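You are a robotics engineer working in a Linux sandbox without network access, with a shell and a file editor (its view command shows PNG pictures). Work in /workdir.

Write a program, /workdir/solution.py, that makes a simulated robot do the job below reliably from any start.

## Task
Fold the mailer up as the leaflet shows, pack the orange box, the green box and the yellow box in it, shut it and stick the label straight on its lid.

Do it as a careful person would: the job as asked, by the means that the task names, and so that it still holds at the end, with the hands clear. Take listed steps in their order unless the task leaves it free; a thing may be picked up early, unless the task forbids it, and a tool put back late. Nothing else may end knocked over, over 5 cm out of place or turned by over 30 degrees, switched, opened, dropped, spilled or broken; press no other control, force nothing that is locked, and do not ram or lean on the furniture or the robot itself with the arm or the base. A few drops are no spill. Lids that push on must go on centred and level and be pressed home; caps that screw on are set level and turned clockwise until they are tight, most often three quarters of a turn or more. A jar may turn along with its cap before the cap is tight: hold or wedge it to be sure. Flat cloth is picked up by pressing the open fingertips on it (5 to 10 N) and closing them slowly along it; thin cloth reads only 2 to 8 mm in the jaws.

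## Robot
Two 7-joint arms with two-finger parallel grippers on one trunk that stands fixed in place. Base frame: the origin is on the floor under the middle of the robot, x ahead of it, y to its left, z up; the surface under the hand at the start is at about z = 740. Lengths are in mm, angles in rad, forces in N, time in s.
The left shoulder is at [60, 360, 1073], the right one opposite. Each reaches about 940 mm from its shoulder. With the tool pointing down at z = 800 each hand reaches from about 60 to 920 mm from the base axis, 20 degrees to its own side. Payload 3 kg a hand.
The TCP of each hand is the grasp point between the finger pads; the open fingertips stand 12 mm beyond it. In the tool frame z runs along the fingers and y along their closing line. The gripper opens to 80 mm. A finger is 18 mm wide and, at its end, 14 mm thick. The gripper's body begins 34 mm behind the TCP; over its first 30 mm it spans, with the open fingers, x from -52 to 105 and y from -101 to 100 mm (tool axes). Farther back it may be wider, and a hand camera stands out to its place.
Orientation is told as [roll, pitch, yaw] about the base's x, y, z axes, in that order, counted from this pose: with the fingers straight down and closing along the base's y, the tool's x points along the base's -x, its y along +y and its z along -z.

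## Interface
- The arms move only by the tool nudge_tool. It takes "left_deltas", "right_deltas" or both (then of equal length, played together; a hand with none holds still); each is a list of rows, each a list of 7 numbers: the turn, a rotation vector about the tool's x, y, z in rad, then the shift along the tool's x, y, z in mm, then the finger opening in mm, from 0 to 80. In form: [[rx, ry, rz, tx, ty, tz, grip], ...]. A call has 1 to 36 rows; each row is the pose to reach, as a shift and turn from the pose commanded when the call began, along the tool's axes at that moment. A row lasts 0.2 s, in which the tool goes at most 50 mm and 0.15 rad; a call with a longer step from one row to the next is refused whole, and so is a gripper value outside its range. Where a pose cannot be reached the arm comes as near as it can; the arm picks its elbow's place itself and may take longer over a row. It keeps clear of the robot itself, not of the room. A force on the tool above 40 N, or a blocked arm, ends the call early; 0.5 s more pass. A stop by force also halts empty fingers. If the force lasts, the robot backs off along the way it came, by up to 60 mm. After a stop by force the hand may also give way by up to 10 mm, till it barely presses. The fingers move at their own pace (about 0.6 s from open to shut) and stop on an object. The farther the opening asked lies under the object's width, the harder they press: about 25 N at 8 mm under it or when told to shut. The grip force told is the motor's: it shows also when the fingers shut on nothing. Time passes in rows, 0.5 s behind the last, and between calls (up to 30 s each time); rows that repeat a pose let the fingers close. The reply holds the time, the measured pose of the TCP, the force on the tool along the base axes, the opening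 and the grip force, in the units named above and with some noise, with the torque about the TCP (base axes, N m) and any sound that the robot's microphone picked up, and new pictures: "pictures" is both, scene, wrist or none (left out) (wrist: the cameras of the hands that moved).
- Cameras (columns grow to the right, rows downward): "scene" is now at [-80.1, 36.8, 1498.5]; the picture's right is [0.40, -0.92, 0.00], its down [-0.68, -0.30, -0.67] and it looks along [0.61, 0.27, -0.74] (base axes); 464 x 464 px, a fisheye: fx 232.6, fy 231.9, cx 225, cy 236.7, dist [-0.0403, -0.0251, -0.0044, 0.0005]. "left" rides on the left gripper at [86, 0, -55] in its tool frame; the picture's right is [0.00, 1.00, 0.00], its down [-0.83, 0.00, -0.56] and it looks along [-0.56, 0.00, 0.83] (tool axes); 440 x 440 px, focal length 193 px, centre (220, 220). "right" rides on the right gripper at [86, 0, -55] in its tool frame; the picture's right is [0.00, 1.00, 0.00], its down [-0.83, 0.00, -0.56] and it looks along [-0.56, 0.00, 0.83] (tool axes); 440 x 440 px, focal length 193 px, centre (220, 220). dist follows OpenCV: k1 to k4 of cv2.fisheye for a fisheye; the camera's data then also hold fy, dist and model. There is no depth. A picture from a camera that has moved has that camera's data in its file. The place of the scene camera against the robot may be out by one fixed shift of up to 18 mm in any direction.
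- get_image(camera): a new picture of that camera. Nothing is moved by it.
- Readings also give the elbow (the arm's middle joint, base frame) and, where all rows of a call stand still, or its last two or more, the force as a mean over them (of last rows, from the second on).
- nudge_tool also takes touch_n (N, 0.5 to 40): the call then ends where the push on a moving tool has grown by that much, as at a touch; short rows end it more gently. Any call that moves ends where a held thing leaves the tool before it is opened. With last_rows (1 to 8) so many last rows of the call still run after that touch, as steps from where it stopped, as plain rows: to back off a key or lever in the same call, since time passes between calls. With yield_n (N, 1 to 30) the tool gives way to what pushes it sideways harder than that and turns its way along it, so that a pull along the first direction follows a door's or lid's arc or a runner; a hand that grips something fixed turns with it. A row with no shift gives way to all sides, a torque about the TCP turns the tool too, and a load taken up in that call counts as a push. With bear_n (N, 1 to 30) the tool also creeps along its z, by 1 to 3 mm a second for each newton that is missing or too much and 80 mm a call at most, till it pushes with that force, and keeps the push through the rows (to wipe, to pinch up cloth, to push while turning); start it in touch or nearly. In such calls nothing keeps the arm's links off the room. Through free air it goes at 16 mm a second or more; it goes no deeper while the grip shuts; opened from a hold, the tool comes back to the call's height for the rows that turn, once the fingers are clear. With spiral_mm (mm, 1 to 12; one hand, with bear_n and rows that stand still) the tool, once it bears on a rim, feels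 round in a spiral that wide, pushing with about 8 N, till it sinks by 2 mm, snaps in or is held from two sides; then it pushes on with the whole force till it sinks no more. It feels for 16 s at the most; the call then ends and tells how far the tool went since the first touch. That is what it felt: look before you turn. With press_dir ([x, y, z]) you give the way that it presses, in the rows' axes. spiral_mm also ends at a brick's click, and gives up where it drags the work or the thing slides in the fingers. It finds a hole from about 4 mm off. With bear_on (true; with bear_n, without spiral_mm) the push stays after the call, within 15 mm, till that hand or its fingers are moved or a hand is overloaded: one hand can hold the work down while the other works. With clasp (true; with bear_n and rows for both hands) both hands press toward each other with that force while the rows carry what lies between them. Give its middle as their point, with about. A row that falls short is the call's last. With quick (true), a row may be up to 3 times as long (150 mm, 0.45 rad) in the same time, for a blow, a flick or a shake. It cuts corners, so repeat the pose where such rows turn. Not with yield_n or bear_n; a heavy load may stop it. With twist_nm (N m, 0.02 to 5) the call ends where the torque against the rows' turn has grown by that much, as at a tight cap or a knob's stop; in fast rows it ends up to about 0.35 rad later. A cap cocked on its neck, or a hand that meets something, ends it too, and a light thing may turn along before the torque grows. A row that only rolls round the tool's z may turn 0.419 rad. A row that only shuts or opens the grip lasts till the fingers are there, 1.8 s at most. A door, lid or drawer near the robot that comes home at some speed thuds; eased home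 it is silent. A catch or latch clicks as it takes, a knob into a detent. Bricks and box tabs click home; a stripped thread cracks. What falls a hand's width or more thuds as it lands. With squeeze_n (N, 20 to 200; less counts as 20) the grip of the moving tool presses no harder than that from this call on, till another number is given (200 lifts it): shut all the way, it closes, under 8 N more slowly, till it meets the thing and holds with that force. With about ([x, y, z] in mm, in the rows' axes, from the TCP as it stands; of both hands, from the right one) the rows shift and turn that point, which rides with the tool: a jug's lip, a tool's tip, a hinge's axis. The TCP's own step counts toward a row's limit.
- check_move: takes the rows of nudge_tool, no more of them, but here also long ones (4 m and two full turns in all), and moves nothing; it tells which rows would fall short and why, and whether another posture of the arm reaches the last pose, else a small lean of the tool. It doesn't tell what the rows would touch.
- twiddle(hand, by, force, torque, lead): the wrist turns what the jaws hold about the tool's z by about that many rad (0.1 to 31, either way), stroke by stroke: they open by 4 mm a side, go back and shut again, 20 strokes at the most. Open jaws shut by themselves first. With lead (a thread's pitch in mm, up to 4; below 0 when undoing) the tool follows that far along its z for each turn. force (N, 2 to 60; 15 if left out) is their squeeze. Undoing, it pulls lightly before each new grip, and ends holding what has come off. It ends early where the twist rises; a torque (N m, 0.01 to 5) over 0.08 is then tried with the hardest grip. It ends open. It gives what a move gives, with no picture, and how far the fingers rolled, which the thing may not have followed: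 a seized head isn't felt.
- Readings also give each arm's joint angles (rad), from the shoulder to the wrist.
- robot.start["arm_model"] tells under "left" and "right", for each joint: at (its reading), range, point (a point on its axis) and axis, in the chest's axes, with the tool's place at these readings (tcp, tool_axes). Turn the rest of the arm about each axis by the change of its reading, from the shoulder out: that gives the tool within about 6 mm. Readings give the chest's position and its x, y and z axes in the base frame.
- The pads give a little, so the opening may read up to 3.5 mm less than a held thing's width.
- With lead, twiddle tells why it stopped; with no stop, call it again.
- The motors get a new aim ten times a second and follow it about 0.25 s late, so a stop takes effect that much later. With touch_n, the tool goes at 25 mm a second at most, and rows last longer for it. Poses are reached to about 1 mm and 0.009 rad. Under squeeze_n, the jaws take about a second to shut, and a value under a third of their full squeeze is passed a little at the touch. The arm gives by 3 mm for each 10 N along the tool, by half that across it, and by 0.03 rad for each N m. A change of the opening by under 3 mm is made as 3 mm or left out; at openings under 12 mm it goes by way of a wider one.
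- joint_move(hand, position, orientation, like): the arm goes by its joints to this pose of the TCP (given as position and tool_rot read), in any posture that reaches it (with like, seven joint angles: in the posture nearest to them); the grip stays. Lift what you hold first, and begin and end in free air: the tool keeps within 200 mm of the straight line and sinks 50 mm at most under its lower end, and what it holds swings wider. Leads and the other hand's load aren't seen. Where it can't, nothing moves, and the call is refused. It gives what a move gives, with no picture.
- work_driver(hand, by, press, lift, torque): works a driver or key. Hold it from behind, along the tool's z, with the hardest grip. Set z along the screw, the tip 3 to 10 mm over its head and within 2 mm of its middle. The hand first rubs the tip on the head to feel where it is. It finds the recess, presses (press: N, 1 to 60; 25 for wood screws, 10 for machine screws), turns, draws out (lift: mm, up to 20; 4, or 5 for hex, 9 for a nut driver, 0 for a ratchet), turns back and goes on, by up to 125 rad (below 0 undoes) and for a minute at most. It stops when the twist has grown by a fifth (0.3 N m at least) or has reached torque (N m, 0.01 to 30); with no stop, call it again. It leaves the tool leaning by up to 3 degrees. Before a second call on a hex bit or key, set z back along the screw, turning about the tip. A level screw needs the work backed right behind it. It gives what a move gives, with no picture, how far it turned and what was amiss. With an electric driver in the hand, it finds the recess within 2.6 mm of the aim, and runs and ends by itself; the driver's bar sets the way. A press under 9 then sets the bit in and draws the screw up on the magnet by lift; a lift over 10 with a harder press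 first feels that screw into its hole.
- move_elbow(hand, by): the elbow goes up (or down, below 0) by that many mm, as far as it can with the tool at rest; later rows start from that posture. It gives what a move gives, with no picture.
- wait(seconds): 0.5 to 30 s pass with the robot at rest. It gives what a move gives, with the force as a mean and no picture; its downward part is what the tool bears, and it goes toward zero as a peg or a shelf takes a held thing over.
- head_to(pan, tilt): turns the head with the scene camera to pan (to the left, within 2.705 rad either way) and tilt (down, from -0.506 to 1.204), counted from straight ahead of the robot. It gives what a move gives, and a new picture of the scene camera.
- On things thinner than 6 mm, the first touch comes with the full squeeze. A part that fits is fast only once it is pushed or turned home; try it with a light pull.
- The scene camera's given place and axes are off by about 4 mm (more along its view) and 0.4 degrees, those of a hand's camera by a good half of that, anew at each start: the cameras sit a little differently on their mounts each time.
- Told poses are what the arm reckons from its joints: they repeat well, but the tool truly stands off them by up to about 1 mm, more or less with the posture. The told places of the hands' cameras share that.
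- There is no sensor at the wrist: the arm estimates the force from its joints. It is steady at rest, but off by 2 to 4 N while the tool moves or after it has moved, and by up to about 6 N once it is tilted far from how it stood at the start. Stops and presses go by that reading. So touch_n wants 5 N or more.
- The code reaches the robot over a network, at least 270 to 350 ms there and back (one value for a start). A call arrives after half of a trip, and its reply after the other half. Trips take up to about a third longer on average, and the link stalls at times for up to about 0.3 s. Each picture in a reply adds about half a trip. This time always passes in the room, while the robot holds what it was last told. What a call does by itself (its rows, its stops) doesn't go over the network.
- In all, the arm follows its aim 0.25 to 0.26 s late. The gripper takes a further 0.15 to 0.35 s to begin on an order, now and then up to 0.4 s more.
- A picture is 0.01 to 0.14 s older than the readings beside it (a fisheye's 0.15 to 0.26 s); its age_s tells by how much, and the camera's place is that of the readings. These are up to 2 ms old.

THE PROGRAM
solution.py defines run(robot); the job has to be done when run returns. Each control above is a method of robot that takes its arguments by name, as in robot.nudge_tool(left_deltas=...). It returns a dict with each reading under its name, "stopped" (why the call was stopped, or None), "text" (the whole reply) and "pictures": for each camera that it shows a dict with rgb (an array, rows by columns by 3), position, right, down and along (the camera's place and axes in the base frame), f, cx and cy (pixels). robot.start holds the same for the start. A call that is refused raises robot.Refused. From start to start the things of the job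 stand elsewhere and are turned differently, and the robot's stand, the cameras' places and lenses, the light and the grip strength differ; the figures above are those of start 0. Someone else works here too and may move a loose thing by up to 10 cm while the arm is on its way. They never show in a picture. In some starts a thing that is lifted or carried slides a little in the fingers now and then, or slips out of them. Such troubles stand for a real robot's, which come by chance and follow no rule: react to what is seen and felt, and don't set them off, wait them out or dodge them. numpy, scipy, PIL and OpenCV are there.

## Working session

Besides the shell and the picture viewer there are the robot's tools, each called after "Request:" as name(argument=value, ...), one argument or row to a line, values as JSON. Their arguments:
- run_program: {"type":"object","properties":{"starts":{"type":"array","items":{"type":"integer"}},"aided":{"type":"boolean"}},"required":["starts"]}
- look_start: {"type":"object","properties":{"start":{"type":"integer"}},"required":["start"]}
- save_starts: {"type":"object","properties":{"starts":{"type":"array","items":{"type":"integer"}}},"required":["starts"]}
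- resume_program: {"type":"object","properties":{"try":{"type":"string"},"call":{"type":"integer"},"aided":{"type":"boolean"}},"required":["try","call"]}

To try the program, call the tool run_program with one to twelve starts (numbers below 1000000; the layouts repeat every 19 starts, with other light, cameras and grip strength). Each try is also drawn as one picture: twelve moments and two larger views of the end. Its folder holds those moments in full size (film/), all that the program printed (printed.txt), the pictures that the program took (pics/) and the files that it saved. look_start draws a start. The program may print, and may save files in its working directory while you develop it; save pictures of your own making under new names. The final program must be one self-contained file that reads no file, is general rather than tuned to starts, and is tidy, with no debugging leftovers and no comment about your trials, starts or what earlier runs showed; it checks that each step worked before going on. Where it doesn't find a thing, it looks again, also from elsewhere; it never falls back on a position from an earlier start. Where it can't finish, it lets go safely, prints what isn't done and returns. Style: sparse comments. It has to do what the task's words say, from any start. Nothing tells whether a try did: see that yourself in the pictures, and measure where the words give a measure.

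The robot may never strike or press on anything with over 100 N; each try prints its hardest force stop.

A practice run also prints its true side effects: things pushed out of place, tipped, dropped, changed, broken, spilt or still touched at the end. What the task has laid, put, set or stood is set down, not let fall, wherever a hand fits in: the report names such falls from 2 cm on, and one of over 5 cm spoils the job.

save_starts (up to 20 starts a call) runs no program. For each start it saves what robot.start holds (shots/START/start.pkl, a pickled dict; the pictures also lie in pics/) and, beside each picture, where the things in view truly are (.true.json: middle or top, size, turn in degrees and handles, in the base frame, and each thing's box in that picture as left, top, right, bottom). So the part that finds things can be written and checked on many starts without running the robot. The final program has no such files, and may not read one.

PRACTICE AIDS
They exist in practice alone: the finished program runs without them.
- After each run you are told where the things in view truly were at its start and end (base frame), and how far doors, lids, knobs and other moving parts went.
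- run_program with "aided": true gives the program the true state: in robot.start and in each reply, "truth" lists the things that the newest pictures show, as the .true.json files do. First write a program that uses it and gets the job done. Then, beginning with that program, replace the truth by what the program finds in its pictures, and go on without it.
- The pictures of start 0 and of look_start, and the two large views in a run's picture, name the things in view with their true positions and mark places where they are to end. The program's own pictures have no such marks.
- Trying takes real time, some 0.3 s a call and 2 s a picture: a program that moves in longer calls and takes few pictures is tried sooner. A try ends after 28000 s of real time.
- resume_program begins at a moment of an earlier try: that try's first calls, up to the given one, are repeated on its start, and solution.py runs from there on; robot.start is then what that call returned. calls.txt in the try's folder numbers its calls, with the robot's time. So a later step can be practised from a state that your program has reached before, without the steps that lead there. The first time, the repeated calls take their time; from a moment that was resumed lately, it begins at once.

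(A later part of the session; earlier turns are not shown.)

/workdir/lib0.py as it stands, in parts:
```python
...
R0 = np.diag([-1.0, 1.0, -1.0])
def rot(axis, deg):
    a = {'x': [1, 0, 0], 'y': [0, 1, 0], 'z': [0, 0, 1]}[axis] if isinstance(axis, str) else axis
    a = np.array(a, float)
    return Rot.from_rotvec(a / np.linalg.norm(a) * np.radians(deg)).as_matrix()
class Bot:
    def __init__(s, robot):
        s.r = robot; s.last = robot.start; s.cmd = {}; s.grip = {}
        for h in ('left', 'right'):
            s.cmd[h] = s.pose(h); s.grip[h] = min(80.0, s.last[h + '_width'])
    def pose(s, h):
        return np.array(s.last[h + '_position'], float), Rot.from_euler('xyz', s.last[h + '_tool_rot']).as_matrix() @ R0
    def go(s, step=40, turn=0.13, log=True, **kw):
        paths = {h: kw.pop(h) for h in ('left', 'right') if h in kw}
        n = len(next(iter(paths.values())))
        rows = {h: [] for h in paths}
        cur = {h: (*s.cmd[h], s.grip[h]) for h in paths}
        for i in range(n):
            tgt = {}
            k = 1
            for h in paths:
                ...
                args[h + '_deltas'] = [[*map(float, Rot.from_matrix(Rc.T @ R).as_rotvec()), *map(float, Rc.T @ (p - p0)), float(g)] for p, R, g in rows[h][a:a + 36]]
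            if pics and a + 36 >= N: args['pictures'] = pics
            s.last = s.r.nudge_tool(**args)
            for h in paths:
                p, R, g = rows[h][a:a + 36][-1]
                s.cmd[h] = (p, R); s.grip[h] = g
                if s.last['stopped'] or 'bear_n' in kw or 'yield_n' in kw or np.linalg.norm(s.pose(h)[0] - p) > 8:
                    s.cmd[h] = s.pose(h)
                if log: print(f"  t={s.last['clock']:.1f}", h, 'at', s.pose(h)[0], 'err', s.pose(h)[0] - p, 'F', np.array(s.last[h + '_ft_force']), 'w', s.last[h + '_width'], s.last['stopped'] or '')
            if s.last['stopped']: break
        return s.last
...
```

View /workdir/v/b.png

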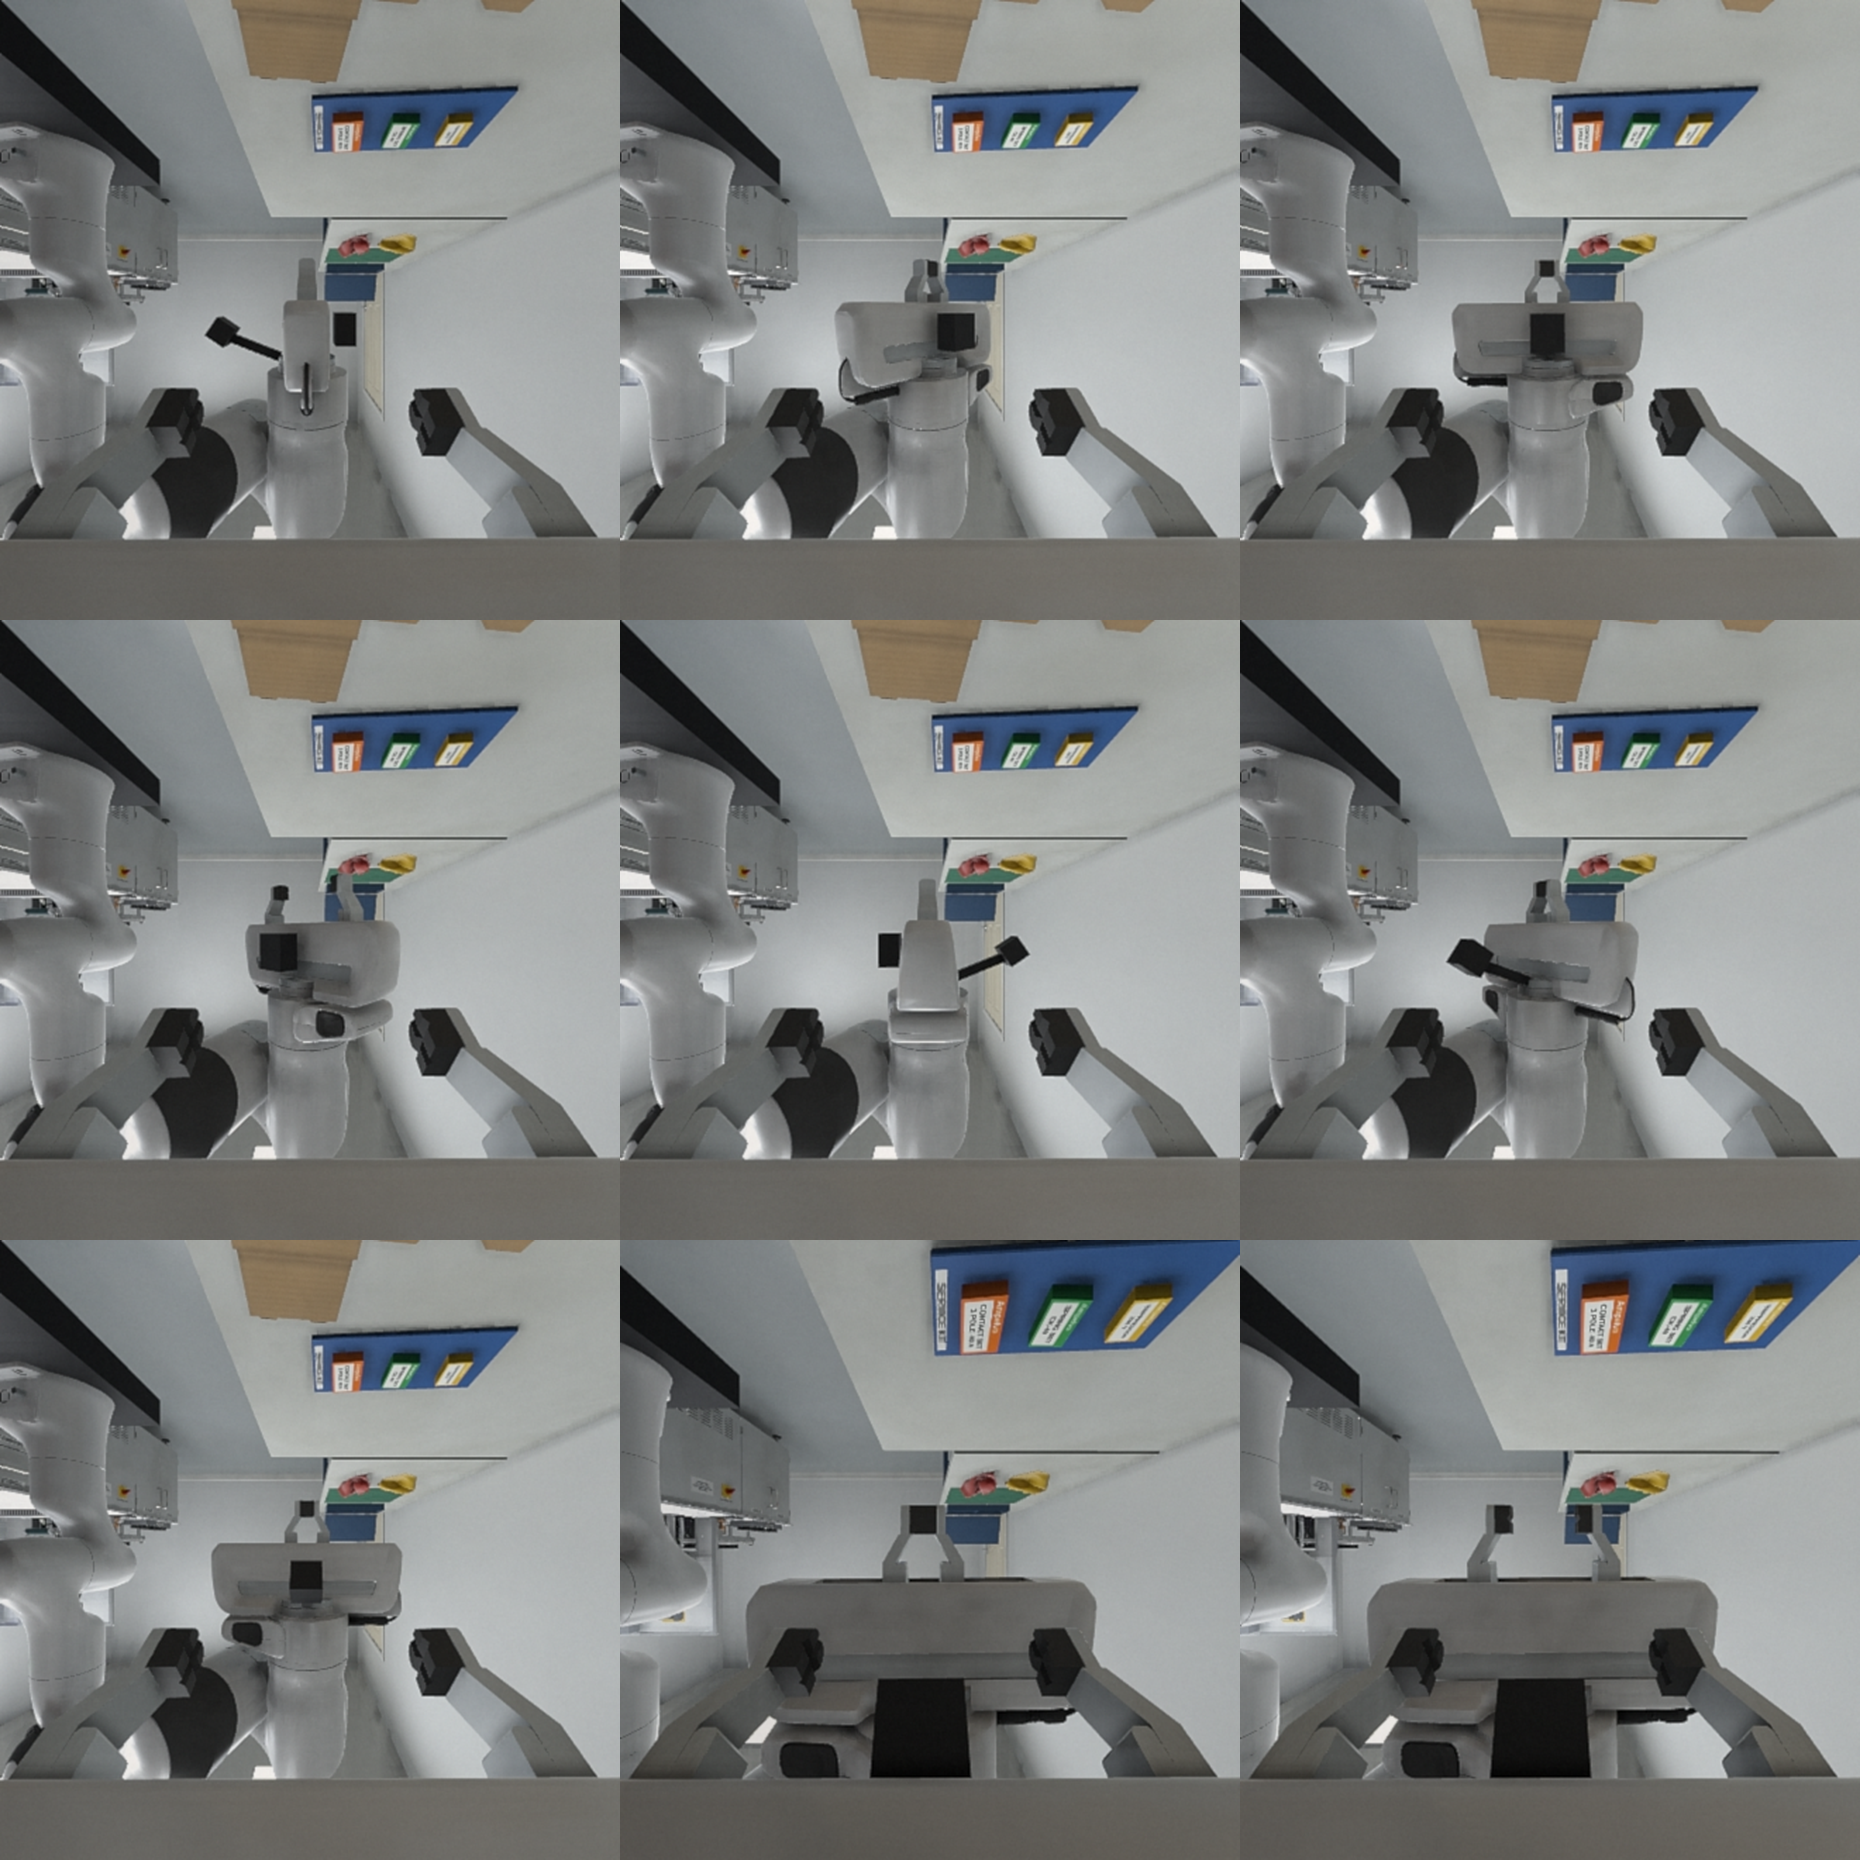

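```bash
cd /workdir; cat > vis.py <<'E'
import numpy as np, cv2, json, glob, pickle
from PIL import Image
def load(f):
    c=json.load(open(f[:-4]+'.json')); c['rgb']=np.array(Image.open(f).convert('RGB'))
    for k in ('position','right','down','along'): c[k]=np.array(c[k],float)
    return c
def project(c,P):
    d=np.asarray(P,float)-c['position']
    x,y,z=d@c['right'],d@c['down'],d@c['along']
    if c.get('model')=='fisheye':
        r=np.hypot(x,y); th=np.arctan2(r,z); k=c['dist']
        td=th*(1+k[0]*th**2+k[1]*th**4+k[2]*th**6+k[3]*th**8)/np.maximum(r,1e-9)
        return np.stack([c['cx']+c['f']*x*td,c['cy']+c['fy']*y*td],-1)
    z=np.where(z>1,z,np.nan)
    return np.stack([c['cx']+c['f']*x/z,c['cy']+c['f']*y/z],-1)
def ortho(c,o,ex,ey,xr,yr,s):
    xs=np.arange(xr[0],xr[1],1/s); ys=np.arange(yr[0],yr[1],1/s)
    P=np.array(o,float)+xs[None,:,None]*np.array(ex)+ys[:,None,None]*np.array(ey)
    uv=np.nan_to_num(project(c,P),nan=-10).astype(np.float32)-0.5
    return cv2.remap(c['rgb'],uv[...,0],uv[...,1],cv2.INTER_CUBIC)
def grid(im,xr,yr,s,st=20):
    im=im.copy(); ov=im.copy()
    for x in range(int(np.ceil(xr[0]/st)*st),xr[1],st):
        u=int(round((x-xr[0])*s)); cv2.line(ov,(u,0),(u,im.shape[0]),(0,255,255),1); cv2.putText(im,str(x),(u+2,12),0,0.4,(255,0,0),1)
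    for y in range(int(np.ceil(yr[0]/st)*st),yr[1],st):
        v=int(round((y-yr[0])*s)); cv2.line(ov,(0,v),(im.shape[1],v),(0,255,255),1); cv2.putText(im,str(y),(0,v-2),0,0.4,(255,0,0),1)
    return cv2.addWeighted(im,0.8,ov,0.2,0)
E
python3 - <<'E'
from vis import *
a=np.radians(-4.7); ex=np.array([np.cos(a),np.sin(a),0]); ey=np.array([-np.sin(a),np.cos(a),0])
o=[523,64.5,742.6]
A=grid(ortho(load('runs/003_start0/pics/012_left.png'),o,ex,ey,(-150,150),(-20,270),3),(-150,150),(-20,270),3)
B=grid(ortho(load('runs/003_start0/pics/010_left.png'),o,ex,ey,(50,350),(-20,270),3),(50,350),(-20,270),3)
Image.fromarray(np.hstack([A,B])).save('v/a.png')
E
```

```text
(no output)
```

View /workdir/v/a.png

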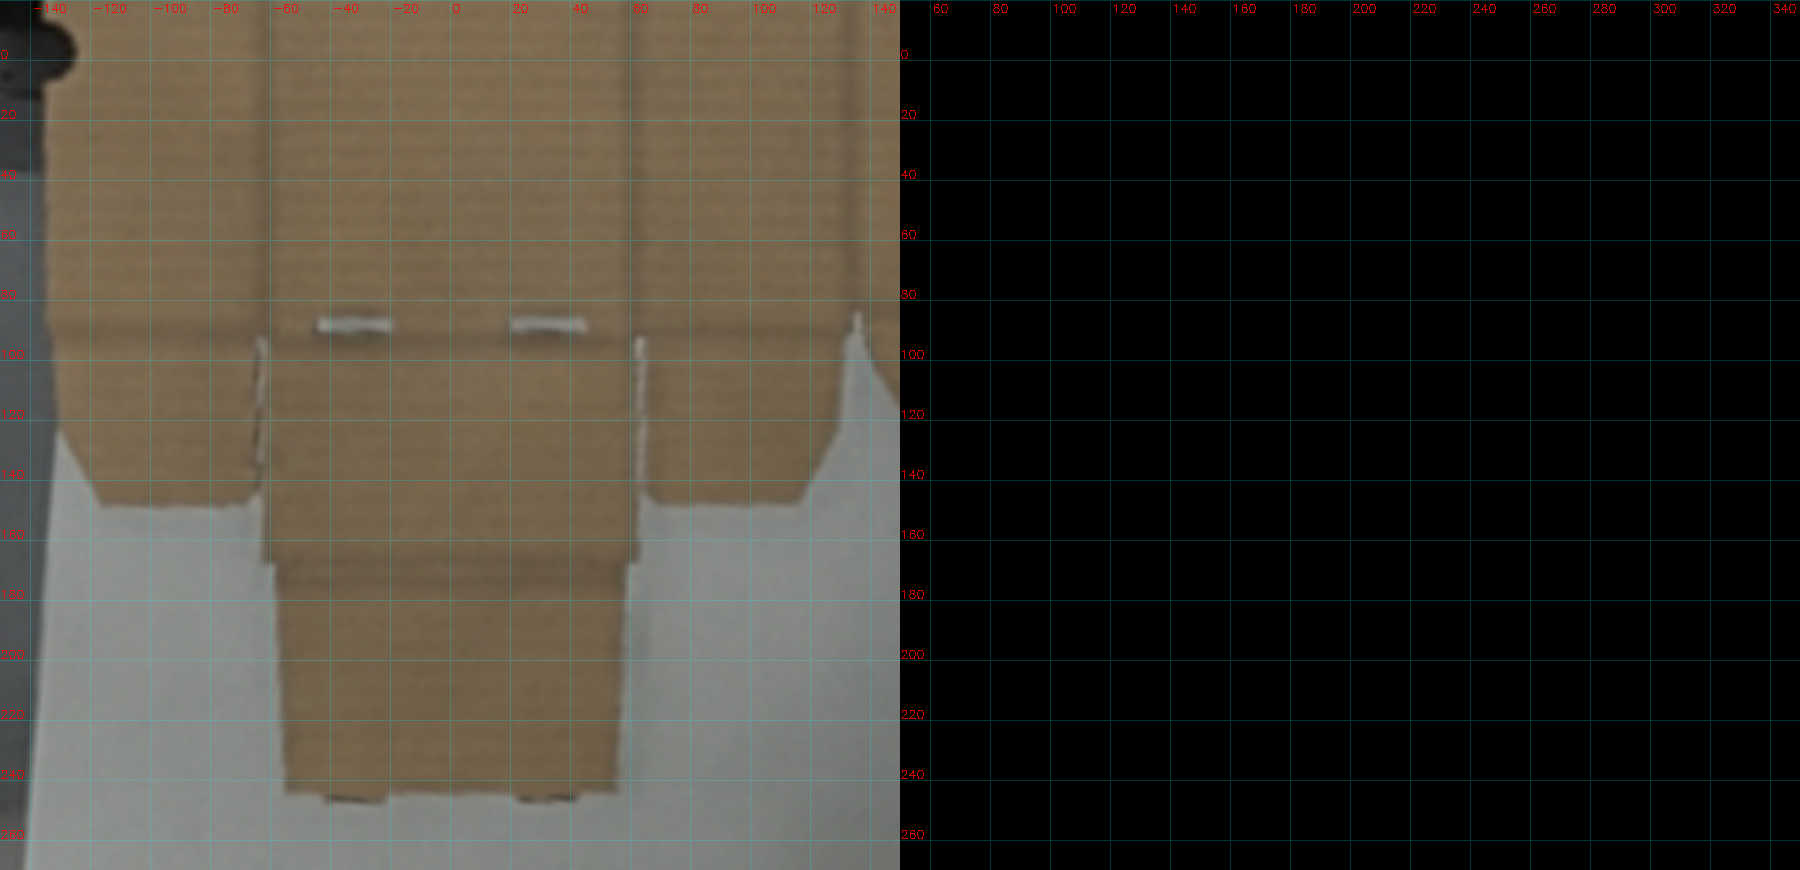

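```bash
cd /workdir; python3 - <<'E'
from vis import *
a=np.radians(-4.7); ex=np.array([np.cos(a),np.sin(a),0]); ey=np.array([-np.sin(a),np.cos(a),0])
o=np.array([523,64.5,742.6])-4*ey
A=grid(ortho(load('runs/003_start0/pics/014_left.png'),o,ex,ey,(-150,150),(-20,270),3),(-150,150),(-20,270),3)
B=grid(ortho(load('runs/003_start0/pics/012_left.png'),o,ex,ey,(50,350),(-170,170),3),(50,350),(-170,170),3)
Image.fromarray(np.hstack([np.pad(A,((0,150),(0,0),(0,0))),B])).save('v/a.png')
E
```

```text
(no output)
```

View /workdir/v/a.png

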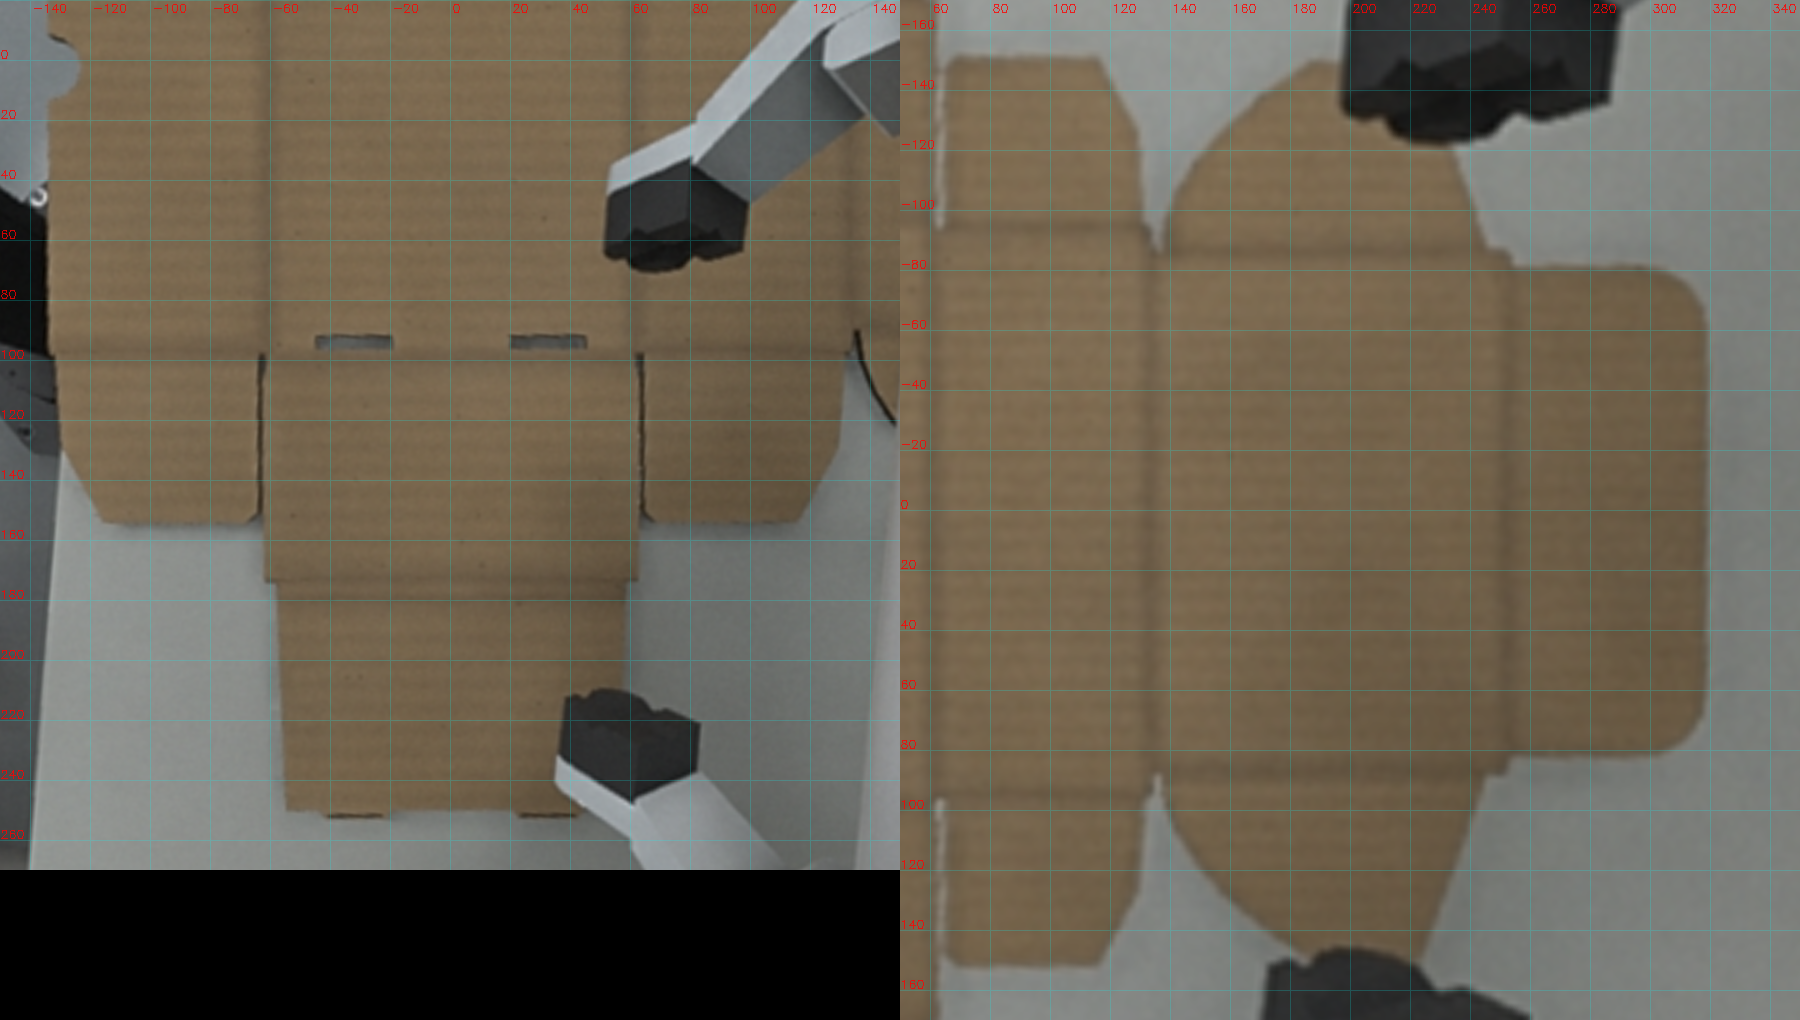

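```bash
cd /workdir; cat >> lib0.py <<'E'
def angles(r, tag=''):
    out = {}
    for t in r.get('truth') or []:
        if 'now' in t: out[t['name'][7:]] = t['now']
        elif t['name'] == 'mailer': out['M'] = (t['centre'], t['yaw'], t['tilt'])
    print('   ', tag, {k: v for k, v in out.items() if k == 'M' or abs(v) > 0.4})
    return out
E
cat > exp.py <<'E'
def run(robot):
    b = Bot(robot)
    M=rot('z',-4.7); O=np.array([523,64.5,740.])
    W=lambda x,y,z: O+M@np.array([x,y,z],float)
    RL=M@rot('z',-90)@R0; RR=M@rot('z',90)@R0
    robot.head_to(pan=0.2,tilt=0.85)
    b.go(left=[(W(0,275,120),RL,0)],right=[(W(0,-60,120),RR,0)])
    b.go(left=[(W(0,275,22),RL,0)],right=[(W(0,-60,24),RR,0)])
    b.go(right=[(W(0,-60,5),RR,0)],touch_n=6,step=2)
    b.go(right=[(None,None)]*3)
    p=b.cmd['right'][0]
    b.go(right=[(p-[0,0,4],None)]*3)
    b.go(left=[(W(0,275,5),RL,0)],touch_n=6,step=2)
    b.go(left=[(None,None)]*3)
    for z in (11,11.5,12,12.5):
        b.go(left=[(W(0,275,z),RL,0)]*3)
    for y in (260,258,257,256,255,254):
        b.go(left=[(W(0,y,12.3),RL,0)]*3, step=4)
    L=247.5-98.5-2.5
    for th in (3,6,10,15,20,30,40,50,60):
        a=np.radians(th)
        r=b.go(left=[(W(0,98.5+9+L*np.cos(a),12.3+L*np.sin(a)),RL,0)]*3, step=4,pictures='both' if th in (10,30,60) else 'wrist')
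        angles(r,th)
    r=b.go(left=[(W(0,330,200),RL,0)],pictures='both'); angles(r,'rel')
    robot.wait(seconds=20)
    angles(robot.get_image(camera='scene'),'later')
E
cat lib0.py exp.py > solution.py
```

```text
(no output)
```

Request:
run_program(
  starts=[0],
  aided=true,
)

```text
start 0: the program ran to its end; ended at 79 s after 30 calls; force stops 0; side effects: sk box is still touched; picture: runs/005_start0/film.png
truly, at the start (base frame, mm): mailer middle [523.0, 65.0, 741.0], turned -95.0 degrees; orange box middle [584.0, -273.0, 756.0], turned -84.0 degrees; mailer inside top [527.0, 64.0, 743.0], turned -95.0 degrees; green box middle [668.0, -269.0, 756.0], turned -91.0 degrees; yellow box middle [752.0, -264.0, 756.0], turned -85.0 degrees; label middle [661.0, 444.0, 815.0], turned -91.0 degrees; mailer left back ear middle [629.0, 179.0, 741.0], turned to 0.0 degrees (shut 90.0, open 0.0); mailer left outer wall middle [534.0, 199.0, 741.0], turned to 0.0 degrees (shut 90.0, open 0.0); mailer left wall top middle [537.0, 239.0, 741.0], turned to 0.0 degrees (shut 90.0, open 0.0); mailer left inner wall middle [540.0, 278.0, 741.0], turned to 0.0 degrees (shut 90.0, open 0.0); mailer left lid wing middle [726.0, 163.0, 741.0], turned to 0.0 degrees (shut 90.0, open 0.0); mailer right inner wall middle [506.0, -149.0, 741.0], turned to 0.0 degrees (shut 90.0, open 0.0); mailer back wall middle [621.0, 57.0, 741.0], turned to -0.0 degrees (shut 90.0, open 0.0); service kit board middle [669.0, -268.0, 744.0], turned -87.0 degrees; mailer left front ear middle [437.0, 195.0, 741.0], turned to -0.0 degrees (shut 90.0, open 0.0); mailer right wall top middle [509.0, -110.0, 741.0], turned to 0.0 degrees (shut 90.0, open 0.0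)
truly, at the end (base frame, mm): mailer middle [525.0, 61.0, 741.0], turned -94.0 degrees; orange box middle [584.0, -273.0, 756.0], turned -84.0 degrees; mailer inside top [529.0, 61.0, 743.0], turned -94.0 degrees; green box middle [668.0, -269.0, 756.0], turned -91.0 degrees; yellow box middle [752.0, -264.0, 756.0], turned -85.0 degrees; label middle [661.0, 444.0, 815.0], turned -91.0 degrees; mailer right outer wall middle [515.0, -73.0, 742.0], turned to 0.0 degrees (shut 90.0, open 0.0); mailer front wall middle [427.0, 69.0, 742.0], turned to 0.0 degrees (shut 90.0, open 0.0); mailer right front ear middle [419.0, -54.0, 742.0], turned to 0.0 degrees (shut 90.0, open 0.0); mailer back wall middle [623.0, 54.0, 741.0], turned to -0.0 degrees (shut 90.0, open 0.0); mailer right back ear middle [612.0, -68.0, 742.0], turned to 0.0 degrees (shut 90.0, open 0.0); mailer right inner wall middle [509.0, -152.0, 742.0], turned to -0.0 degrees (shut 90.0, open 0.0); mailer left outer wall middle [535.0, 196.0, 742.0], turned to 0.0 degrees (shut 90.0, open 0.0); mailer left front ear middle [438.0, 191.0, 742.0], turned to -0.0 degrees (shut 90.0, open 0.0); mailer left back ear middle [630.0, 176.0, 742.0], turned to 0.0 degrees (shut 90.0, open 0.0); mailer lid middle [719.0, 47.0, 741.0], turned to 0.0 degrees (shut 90.0, open 0.0)
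truly, parts that move: mailer left back ear turns from 90 (shut) to 0 (open) degrees: 0 at the start, 0 to 0 on the way, 0 at the end; mailer left outer wall turns from 90 (shut) to 0 (open) degrees: 0 at the start, 0 to 0.1 on the way, 0 at the end; mailer left wall top turns from 90 (shut) to 0 (open) degrees: 0 at the start, 0 to 0 on the way, -0 at the end; mailer left inner wall turns from 90 (shut) to 0 (open) degrees: 0 at the start, 0 to 0 on the way, -0 at the end; mailer left lid wing turns from 90 (shut) to 0 (open) degrees: 0 at the start, 0 to 0 on the way, 0 at the end; mailer right inner wall turns from 90 (shut) to 0 (open) degrees: 0 at the start, 0 to 0 on the way, -0 at the end; mailer back wall turns from 90 (shut) to 0 (open) degrees: -0 at the start, -0 to -0 on the way, -0 at the end; mailer left front ear turns from 90 (shut) to 0 (open) degrees: -0 at the start, -0 to -0 on the way, -0 at the end
  t=14.8 left at [545.4 339.  751.5] err [-0.1  0.4  6.5] F [ 1.  -1.   0.3] w 0.0 stopped in row 8 (left hand): the force on the tool changed by as much as was asked; the commanded pose now lies on the row's line, as far along as the tool got
  t=16.4 left at [545.4 339.  751.5] err [0. 0. 0.] F [ 0.8 -1.1  0.3] w 0.0 
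  t=17.9 left at [545.9 339.  751.5] err [0.4 0.4 0.5] F [-0.5 -0.9  2.8] w 0.0 
  t=19.6 left at [545.9 339.  751.5] err [0.4 0.4 0. ] F [ 0.8 -1.1  0.4] w 0.0 
  t=21.2 left at [545.9 339.1 751.5] err [ 0.4  0.5 -0.5] F [ 0.7 -0.8  0.4] w 0.0 
  t=22.6 left at [545.8 339.1 752.7] err [0.3 0.5 0.2] F [ 0.6 -1.3  0.1] w 0.0 
  t=24.7 left at [544.6 324.1 752.2] err [ 0.3  0.5 -0.1] F [ 1.8 -1.4 -1. ] w 0.0 
  t=26.2 left at [544.4 321.5 752.1] err [ 0.3 -0.1 -0.2] F [ 1.4 -0.2 -1.1] w 0.0 
  t=27.8 left at [544.6 320.8 752. ] err [ 0.5  0.2 -0.3] F [ 1.4 -0.1 -1.3] w 0.0 
  t=29.3 left at [544.8 319.6 752.3] err [ 0.8 -0.   0. ] F [ 1.6  0.3 -0.7] w 0.0 
  t=30.8 left at [543.9 318.4 752.4] err [ 0.  -0.2  0.1] F [ 2.   0.1 -1. ] w 0.0 
  t=32.4 left at [544.3 317.5 752.2] err [ 0.5 -0.1 -0.1] F [ 1.9  0.5 -1.1] w 0.0 
  t=34.1 left at [544.3 317.6 759.5] err [ 0.5  0.2 -0.5] F [ 2.3 -0.6 -1.4] w 0.0 
    3 {'M': ([524.0, 61.0, 741.0], -94.0, 0)}
  t=36.0 left at [544.1 317.4 767.9] err [0.4 0.6 0.3] F [ 2.4  0.4 -1.4] w 0.0 
    6 {'M': ([524.0, 61.0, 741.0], -94.0, 0)}
  t=38.2 left at [544.2 315.7 777.4] err [ 0.6  0.3 -0.3] F [ 3.7  0.5 -1.8] w 0.0 
    10 {'M': ([524.0, 61.0, 741.0], -94.0, 0)}
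  t=40.6 left at [544.1 312.7 790.4] err [0.7 0.  0.2] F [ 2.6 -0.9 -1. ] w 0.0 
    15 {'M': ([524.0, 61.0, 741.0], -94.0, 0)}
  t=42.9 left at [543.3 309.2 802.3] err [ 0.2  0.4 -0.1] F [ 2.7 -0.8  0.1] w 0.0 
    20 {'M': ([524.0, 61.0, 741.0], -94.0, 0)}
  t=45.8 left at [542.4 298.  825.4] err [ 0.2 -0.1 -0.1] F [ 1.9 -0.1  0. ] w 0.0 
    30 {'M': ([524.0, 61.0, 741.0], -94.0, 0)}
  t=48.9 left at [541.6 283.9 846.7] err [0.6 0.4 0.2] F [ 0.6 -0.3 -1.7] w 0.0 
    40 {'M': ([524.0, 61.0, 741.0], -94.0, 0)}
  t=51.8 left at [539.7 265.6 864.4] err [ 0.2  0.1 -0.1] F [ 2.   0.5 -1.3] w 0.0 
    50 {'M': ([524.0, 61.0, 741.0], -94.0, 0)}
  t=54.7 left at [537.6 244.9 879.7] err [-0.2  0.3  0.5] F [ 1.9  1.2 -0.4] w 0.0 
    60 {'M': ([525.0, 61.0, 742.0], -94.0, 0)}
  t=57.0 left at [550.1 394.2 940.7] err [0.1 0.8 0.7] F [ 0.4 -0.1 -1.4] w 0.0 
    rel {'M': ([525.0, 61.0, 741.0], -94.0, 0)}
    later {'M': ([525.0, 61.0, 741.0], -94.0, 0)}
```

```bash
cd /workdir; cat runs/005_start0/printed.txt
```

```text
  t=5.2 left at [545.7 338.9 859.5] err [ 0.2  0.3 -0.5] F [ 1.4 -1.5  0.9] w 0.0 
  t=5.2 right at [518.5   5.5 859.8] err [ 0.4  0.8 -0.2] F [-0.3 -0.6 -1.5] w 0.0 
  t=6.7 left at [545.7 339.  761.9] err [ 0.2  0.4 -0.1] F [-1.2 -0.5  1.4] w 0.0 
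  t=6.7 right at [518.5   5.2 764.3] err [0.4 0.5 0.3] F [-0.6 -0.1  0. ] w 0.0 
  t=9.0 right at [518.7   5.1 755.7] err [ 0.6  0.4 10.7] F [-0.9 -0.5  0.1] w 0.0 stopped in row 7 (right hand): the force on the tool changed by as much as was asked; the commanded pose now lies on the row's line, as far along as the tool got
  t=10.5 right at [518.3   4.9 755.7] err [-0.4 -0.2  0. ] F [-0.2  0.6 -0.8] w 0.0 
  t=12.1 right at [518.5   5.  755.6] err [-0.2 -0.1  3.9] F [-2.9 -1.7  7.9] w 0.0 
  t=14.8 left at [545.4 339.  751.5] err [-0.1  0.4  6.5] F [ 1.  -1.   0.3] w 0.0 stopped in row 8 (left hand): the force on the tool changed by as much as was asked; the commanded pose now lies on the row's line, as far along as the tool got
  t=16.4 left at [545.4 339.  751.5] err [0. 0. 0.] F [ 0.8 -1.1  0.3] w 0.0 
  t=17.9 left at [545.9 339.  751.5] err [0.4 0.4 0.5] F [-0.5 -0.9  2.8] w 0.0 
  t=19.6 left at [545.9 339.  751.5] err [0.4 0.4 0. ] F [ 0.8 -1.1  0.4] w 0.0 
  t=21.2 left at [545.9 339.1 751.5] err [ 0.4  0.5 -0.5] F [ 0.7 -0.8  0.4] w 0.0 
  t=22.6 left at [545.8 339.1 752.7] err [0.3 0.5 0.2] F [ 0.6 -1.3  0.1] w 0.0 
  t=24.7 left at [544.6 324.1 752.2] err [ 0.3  0.5 -0.1] F [ 1.8 -1.4 -1. ] w 0.0 
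  t=26.2 left at [544.4 321.5 752.1] err [ 0.3 -0.1 -0.2] F [ 1.4 -0.2 -1.1] w 0.0 
  t=27.8 left at [544.6 320.8 752. ] err [ 0.5  0.2 -0.3] F [ 1.4 -0.1 -1.3] w 0.0 
  t=29.3 left at [544.8 319.6 752.3] err [ 0.8 -0.   0. ] F [ 1.6  0.3 -0.7] w 0.0 
  t=30.8 left at [543.9 318.4 752.4] err [ 0.  -0.2  0.1] F [ 2.   0.1 -1. ] w 0.0 
  t=32.4 left at [544.3 317.5 752.2] err [ 0.5 -0.1 -0.1] F [ 1.9  0.5 -1.1] w 0.0 
  t=34.1 left at [544.3 317.6 759.5] err [ 0.5  0.2 -0.5] F [ 2.3 -0.6 -1.4] w 0.0 
    3 {'M': ([524.0, 61.0, 741.0], -94.0, 0)}
  t=36.0 left at [544.1 317.4 767.9] err [0.4 0.6 0.3] F [ 2.4  0.4 -1.4] w 0.0 
    6 {'M': ([524.0, 61.0, 741.0], -94.0, 0)}
  t=38.2 left at [544.2 315.7 777.4] err [ 0.6  0.3 -0.3] F [ 3.7  0.5 -1.8] w 0.0 
    10 {'M': ([524.0, 61.0, 741.0], -94.0, 0)}
  t=40.6 left at [544.1 312.7 790.4] err [0.7 0.  0.2] F [ 2.6 -0.9 -1. ] w 0.0 
    15 {'M': ([524.0, 61.0, 741.0], -94.0, 0)}
  t=42.9 left at [543.3 309.2 802.3] err [ 0.2  0.4 -0.1] F [ 2.7 -0.8  0.1] w 0.0 
    20 {'M': ([524.0, 61.0, 741.0], -94.0, 0)}
  t=45.8 left at [542.4 298.  825.4] err [ 0.2 -0.1 -0.1] F [ 1.9 -0.1  0. ] w 0.0 
    30 {'M': ([524.0, 61.0, 741.0], -94.0, 0)}
  t=48.9 left at [541.6 283.9 846.7] err [0.6 0.4 0.2] F [ 0.6 -0.3 -1.7] w 0.0 
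    40 {'M': ([524.0, 61.0, 741.0], -94.0, 0)}
  t=51.8 left at [539.7 265.6 864.4] err [ 0.2  0.1 -0.1] F [ 2.   0.5 -1.3] w 0.0 
    50 {'M': ([524.0, 61.0, 741.0], -94.0, 0)}
  t=54.7 left at [537.6 244.9 879.7] err [-0.2  0.3  0.5] F [ 1.9  1.2 -0.4] w 0.0 
    60 {'M': ([525.0, 61.0, 742.0], -94.0, 0)}
  t=57.0 left at [550.1 394.2 940.7] err [0.1 0.8 0.7] F [ 0.4 -0.1 -1.4] w 0.0 
    rel {'M': ([525.0, 61.0, 741.0], -94.0, 0)}
    later {'M': ([525.0, 61.0, 741.0], -94.0, 0)}
```

```bash
cd /workdir; python3 - <<'E'
s=open('lib0.py').read()
s=s.replace('''                if log: print(f"  t={s.last['clock']:.1f}", h, 'at', s.pose(h)[0], 'err', s.pose(h)[0] - p, 'F', np.array(s.last[h + '_ft_force']), 'w', s.last[h + '_width'], s.last['stopped'] or '')
''','''            if log: s.show()
''')
s=s.replace('''    def go(s,''','''    def show(s):
        L(f"t={s.last['clock']:.1f}", *[f"{h[0]} {s.loc(s.pose(h)[0])} e{s.M.T @ (s.pose(h)[0] - s.cmd[h][0])} F{s.M.T @ np.array(s.last[h + '_ft_force'])} w{s.last[h + '_width']:.0f}" for h in ('left', 'right')], (s.last['stopped'] or '')[:70], [l for l in s.last['text'].split('\\n') if 'sound' in l or 'hear' in l or 'click' in l] or '')
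    M = np.eye(3); O = np.zeros(3)
    def loc(s, p): return s.M.T @ (np.array(p) - s.O)
    def W(s, x, y, z): return s.O + s.M @ np.array([x, y, z], float)
    def go(s,''')
s=s.replace("class Bot:","""def L(*a):
    with open('log.txt', 'a') as f: print(*a, file=f)
class Bot:""")
s=s.replace("    print('   ', tag,","    L('   ', tag,")
open('lib0.py','w').write(s)
E
cat > exp.py <<'E'
def run(robot):
    b = Bot(robot)
    b.M=M=rot('z',-4.7); b.O=np.array([523,64.5,740.]); W=b.W
    RL=M@rot('z',-90)@R0; RR=M@rot('z',90)@R0
    b.go(left=[(W(0,275,120),RL,0)],right=[(W(0,-60,120),RR,0)])
    b.go(left=[(W(0,275,22),RL,0)],right=[(W(0,-60,24),RR,0)])
    b.go(right=[(W(0,-60,8),RR,0)]*3,left=[(W(0,262,12.3),RL,0)]*3,step=4)
    for y in (258,256,254,252):
        r=b.go(left=[(W(0,y,12.3),RL,0)]*3, step=4,pictures='wrist'); angles(r)
    Ln=247.5-98.5-5
    for th in (3,6,10,20,30,40,50,60):
        a=np.radians(th)
        r=b.go(left=[(W(0,98.5+9+Ln*np.cos(a),12.3+Ln*np.sin(a)),RL,0)]*3, step=4,pictures='wrist')
        angles(r,th)
    r=b.go(left=[(W(0,330,200),RL,0)],pictures='both'); angles(r,'rel')
    robot.wait(seconds=20)
    angles(robot.get_image(camera='scene'),'later')
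E
cat lib0.py exp.py > solution.py; cat > last.sh <<'E'
#!/bin/bash
ls -d /workdir/runs/* | sort -V | tail -${1:-1} | head -1
E
chmod +x last.sh
```

```text
(no output)
```

Request:
run_program(
  starts=[0],
  aided=true,
)

```text
start 0: the program ran to its end; ended at 59 s after 18 calls; force stops 0; side effects: sk box is still touched; picture: runs/006_start0/film.png
truly, at the start (base frame, mm): mailer middle [523.0, 65.0, 741.0], turned -95.0 degrees; orange box middle [584.0, -273.0, 756.0], turned -84.0 degrees; mailer inside top [527.0, 64.0, 743.0], turned -95.0 degrees; green box middle [668.0, -269.0, 756.0], turned -91.0 degrees; yellow box middle [752.0, -264.0, 756.0], turned -85.0 degrees; label middle [661.0, 444.0, 815.0], turned -91.0 degrees; mailer left back ear middle [629.0, 179.0, 741.0], turned to 0.0 degrees (shut 90.0, open 0.0); mailer left outer wall middle [534.0, 199.0, 741.0], turned to 0.0 degrees (shut 90.0, open 0.0); mailer left wall top middle [537.0, 239.0, 741.0], turned to 0.0 degrees (shut 90.0, open 0.0); mailer left inner wall middle [540.0, 278.0, 741.0], turned to 0.0 degrees (shut 90.0, open 0.0); mailer left lid wing middle [726.0, 163.0, 741.0], turned to 0.0 degrees (shut 90.0, open 0.0); mailer right inner wall middle [506.0, -149.0, 741.0], turned to 0.0 degrees (shut 90.0, open 0.0); mailer back wall middle [621.0, 57.0, 741.0], turned to -0.0 degrees (shut 90.0, open 0.0); service kit board middle [669.0, -268.0, 744.0], turned -87.0 degrees; mailer left front ear middle [437.0, 195.0, 741.0], turned to -0.0 degrees (shut 90.0, open 0.0); mailer right wall top middle [509.0, -110.0, 741.0], turned to 0.0 degrees (shut 90.0, open 0.0)
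truly, at the end (base frame, mm): mailer middle [524.0, 64.0, 741.0], turned -95.0 degrees; orange box middle [584.0, -273.0, 756.0], turned -84.0 degrees; mailer inside top [528.0, 64.0, 743.0], turned -95.0 degrees; green box middle [668.0, -269.0, 756.0], turned -91.0 degrees; yellow box middle [752.0, -264.0, 756.0], turned -85.0 degrees; label middle [661.0, 444.0, 815.0], turned -91.0 degrees; mailer right outer wall middle [513.0, -70.0, 741.0], turned to 0.0 degrees (shut 90.0, open 0.0); mailer front wall middle [427.0, 72.0, 742.0], turned to 0.1 degrees (shut 90.0, open 0.0); mailer back wall middle [622.0, 56.0, 741.0], turned to 0.0 degrees (shut 90.0, open 0.0); mailer right front ear middle [418.0, -50.0, 742.0], turned to 0.0 degrees (shut 90.0, open 0.0); mailer right back ear middle [611.0, -66.0, 742.0], turned to 0.0 degrees (shut 90.0, open 0.0); mailer right inner wall middle [507.0, -149.0, 742.0], turned to -0.0 degrees (shut 90.0, open 0.0); mailer left outer wall middle [535.0, 199.0, 742.0], turned to 1.1 degrees (shut 90.0, open 0.0); mailer right lid wing middle [709.0, -65.0, 741.0], turned to 0.0 degrees (shut 90.0, open 0.0); mailer lid middle [718.0, 49.0, 742.0], turned to -0.0 degrees (shut 90.0, open 0.0); mailer left front ear middle [437.0, 194.0, 742.0], turned to -0.0 degrees (shut 90.0, open 0.0)
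truly, parts that move: mailer left back ear turns from 90 (shut) to 0 (open) degrees: 0 at the start, 0 to 0 on the way, 0 at the end; mailer left outer wall turns from 90 (shut) to 0 (open) degrees: 0 at the start, 0 to 5.7 on the way, 1.1 at the end; mailer left wall top turns from 90 (shut) to 0 (open) degrees: 0 at the start, -1.2 to 13.8 on the way, -1.2 at the end; mailer left inner wall turns from 90 (shut) to 0 (open) degrees: 0 at the start, -1.2 to 13.5 on the way, -1.2 at the end; mailer left lid wing turns from 90 (shut) to 0 (open) degrees: 0 at the start, 0 to 0 on the way, 0 at the end; mailer right inner wall turns from 90 (shut) to 0 (open) degrees: 0 at the start, 0 to 0 on the way, -0 at the end; mailer back wall turns from 90 (shut) to 0 (open) degrees: -0 at the start, -0 to -0 on the way, 0 at the end; mailer left front ear turns from 90 (shut) to 0 (open) degrees: -0 at the start, -0 to -0 on the way, -0 at the end
```

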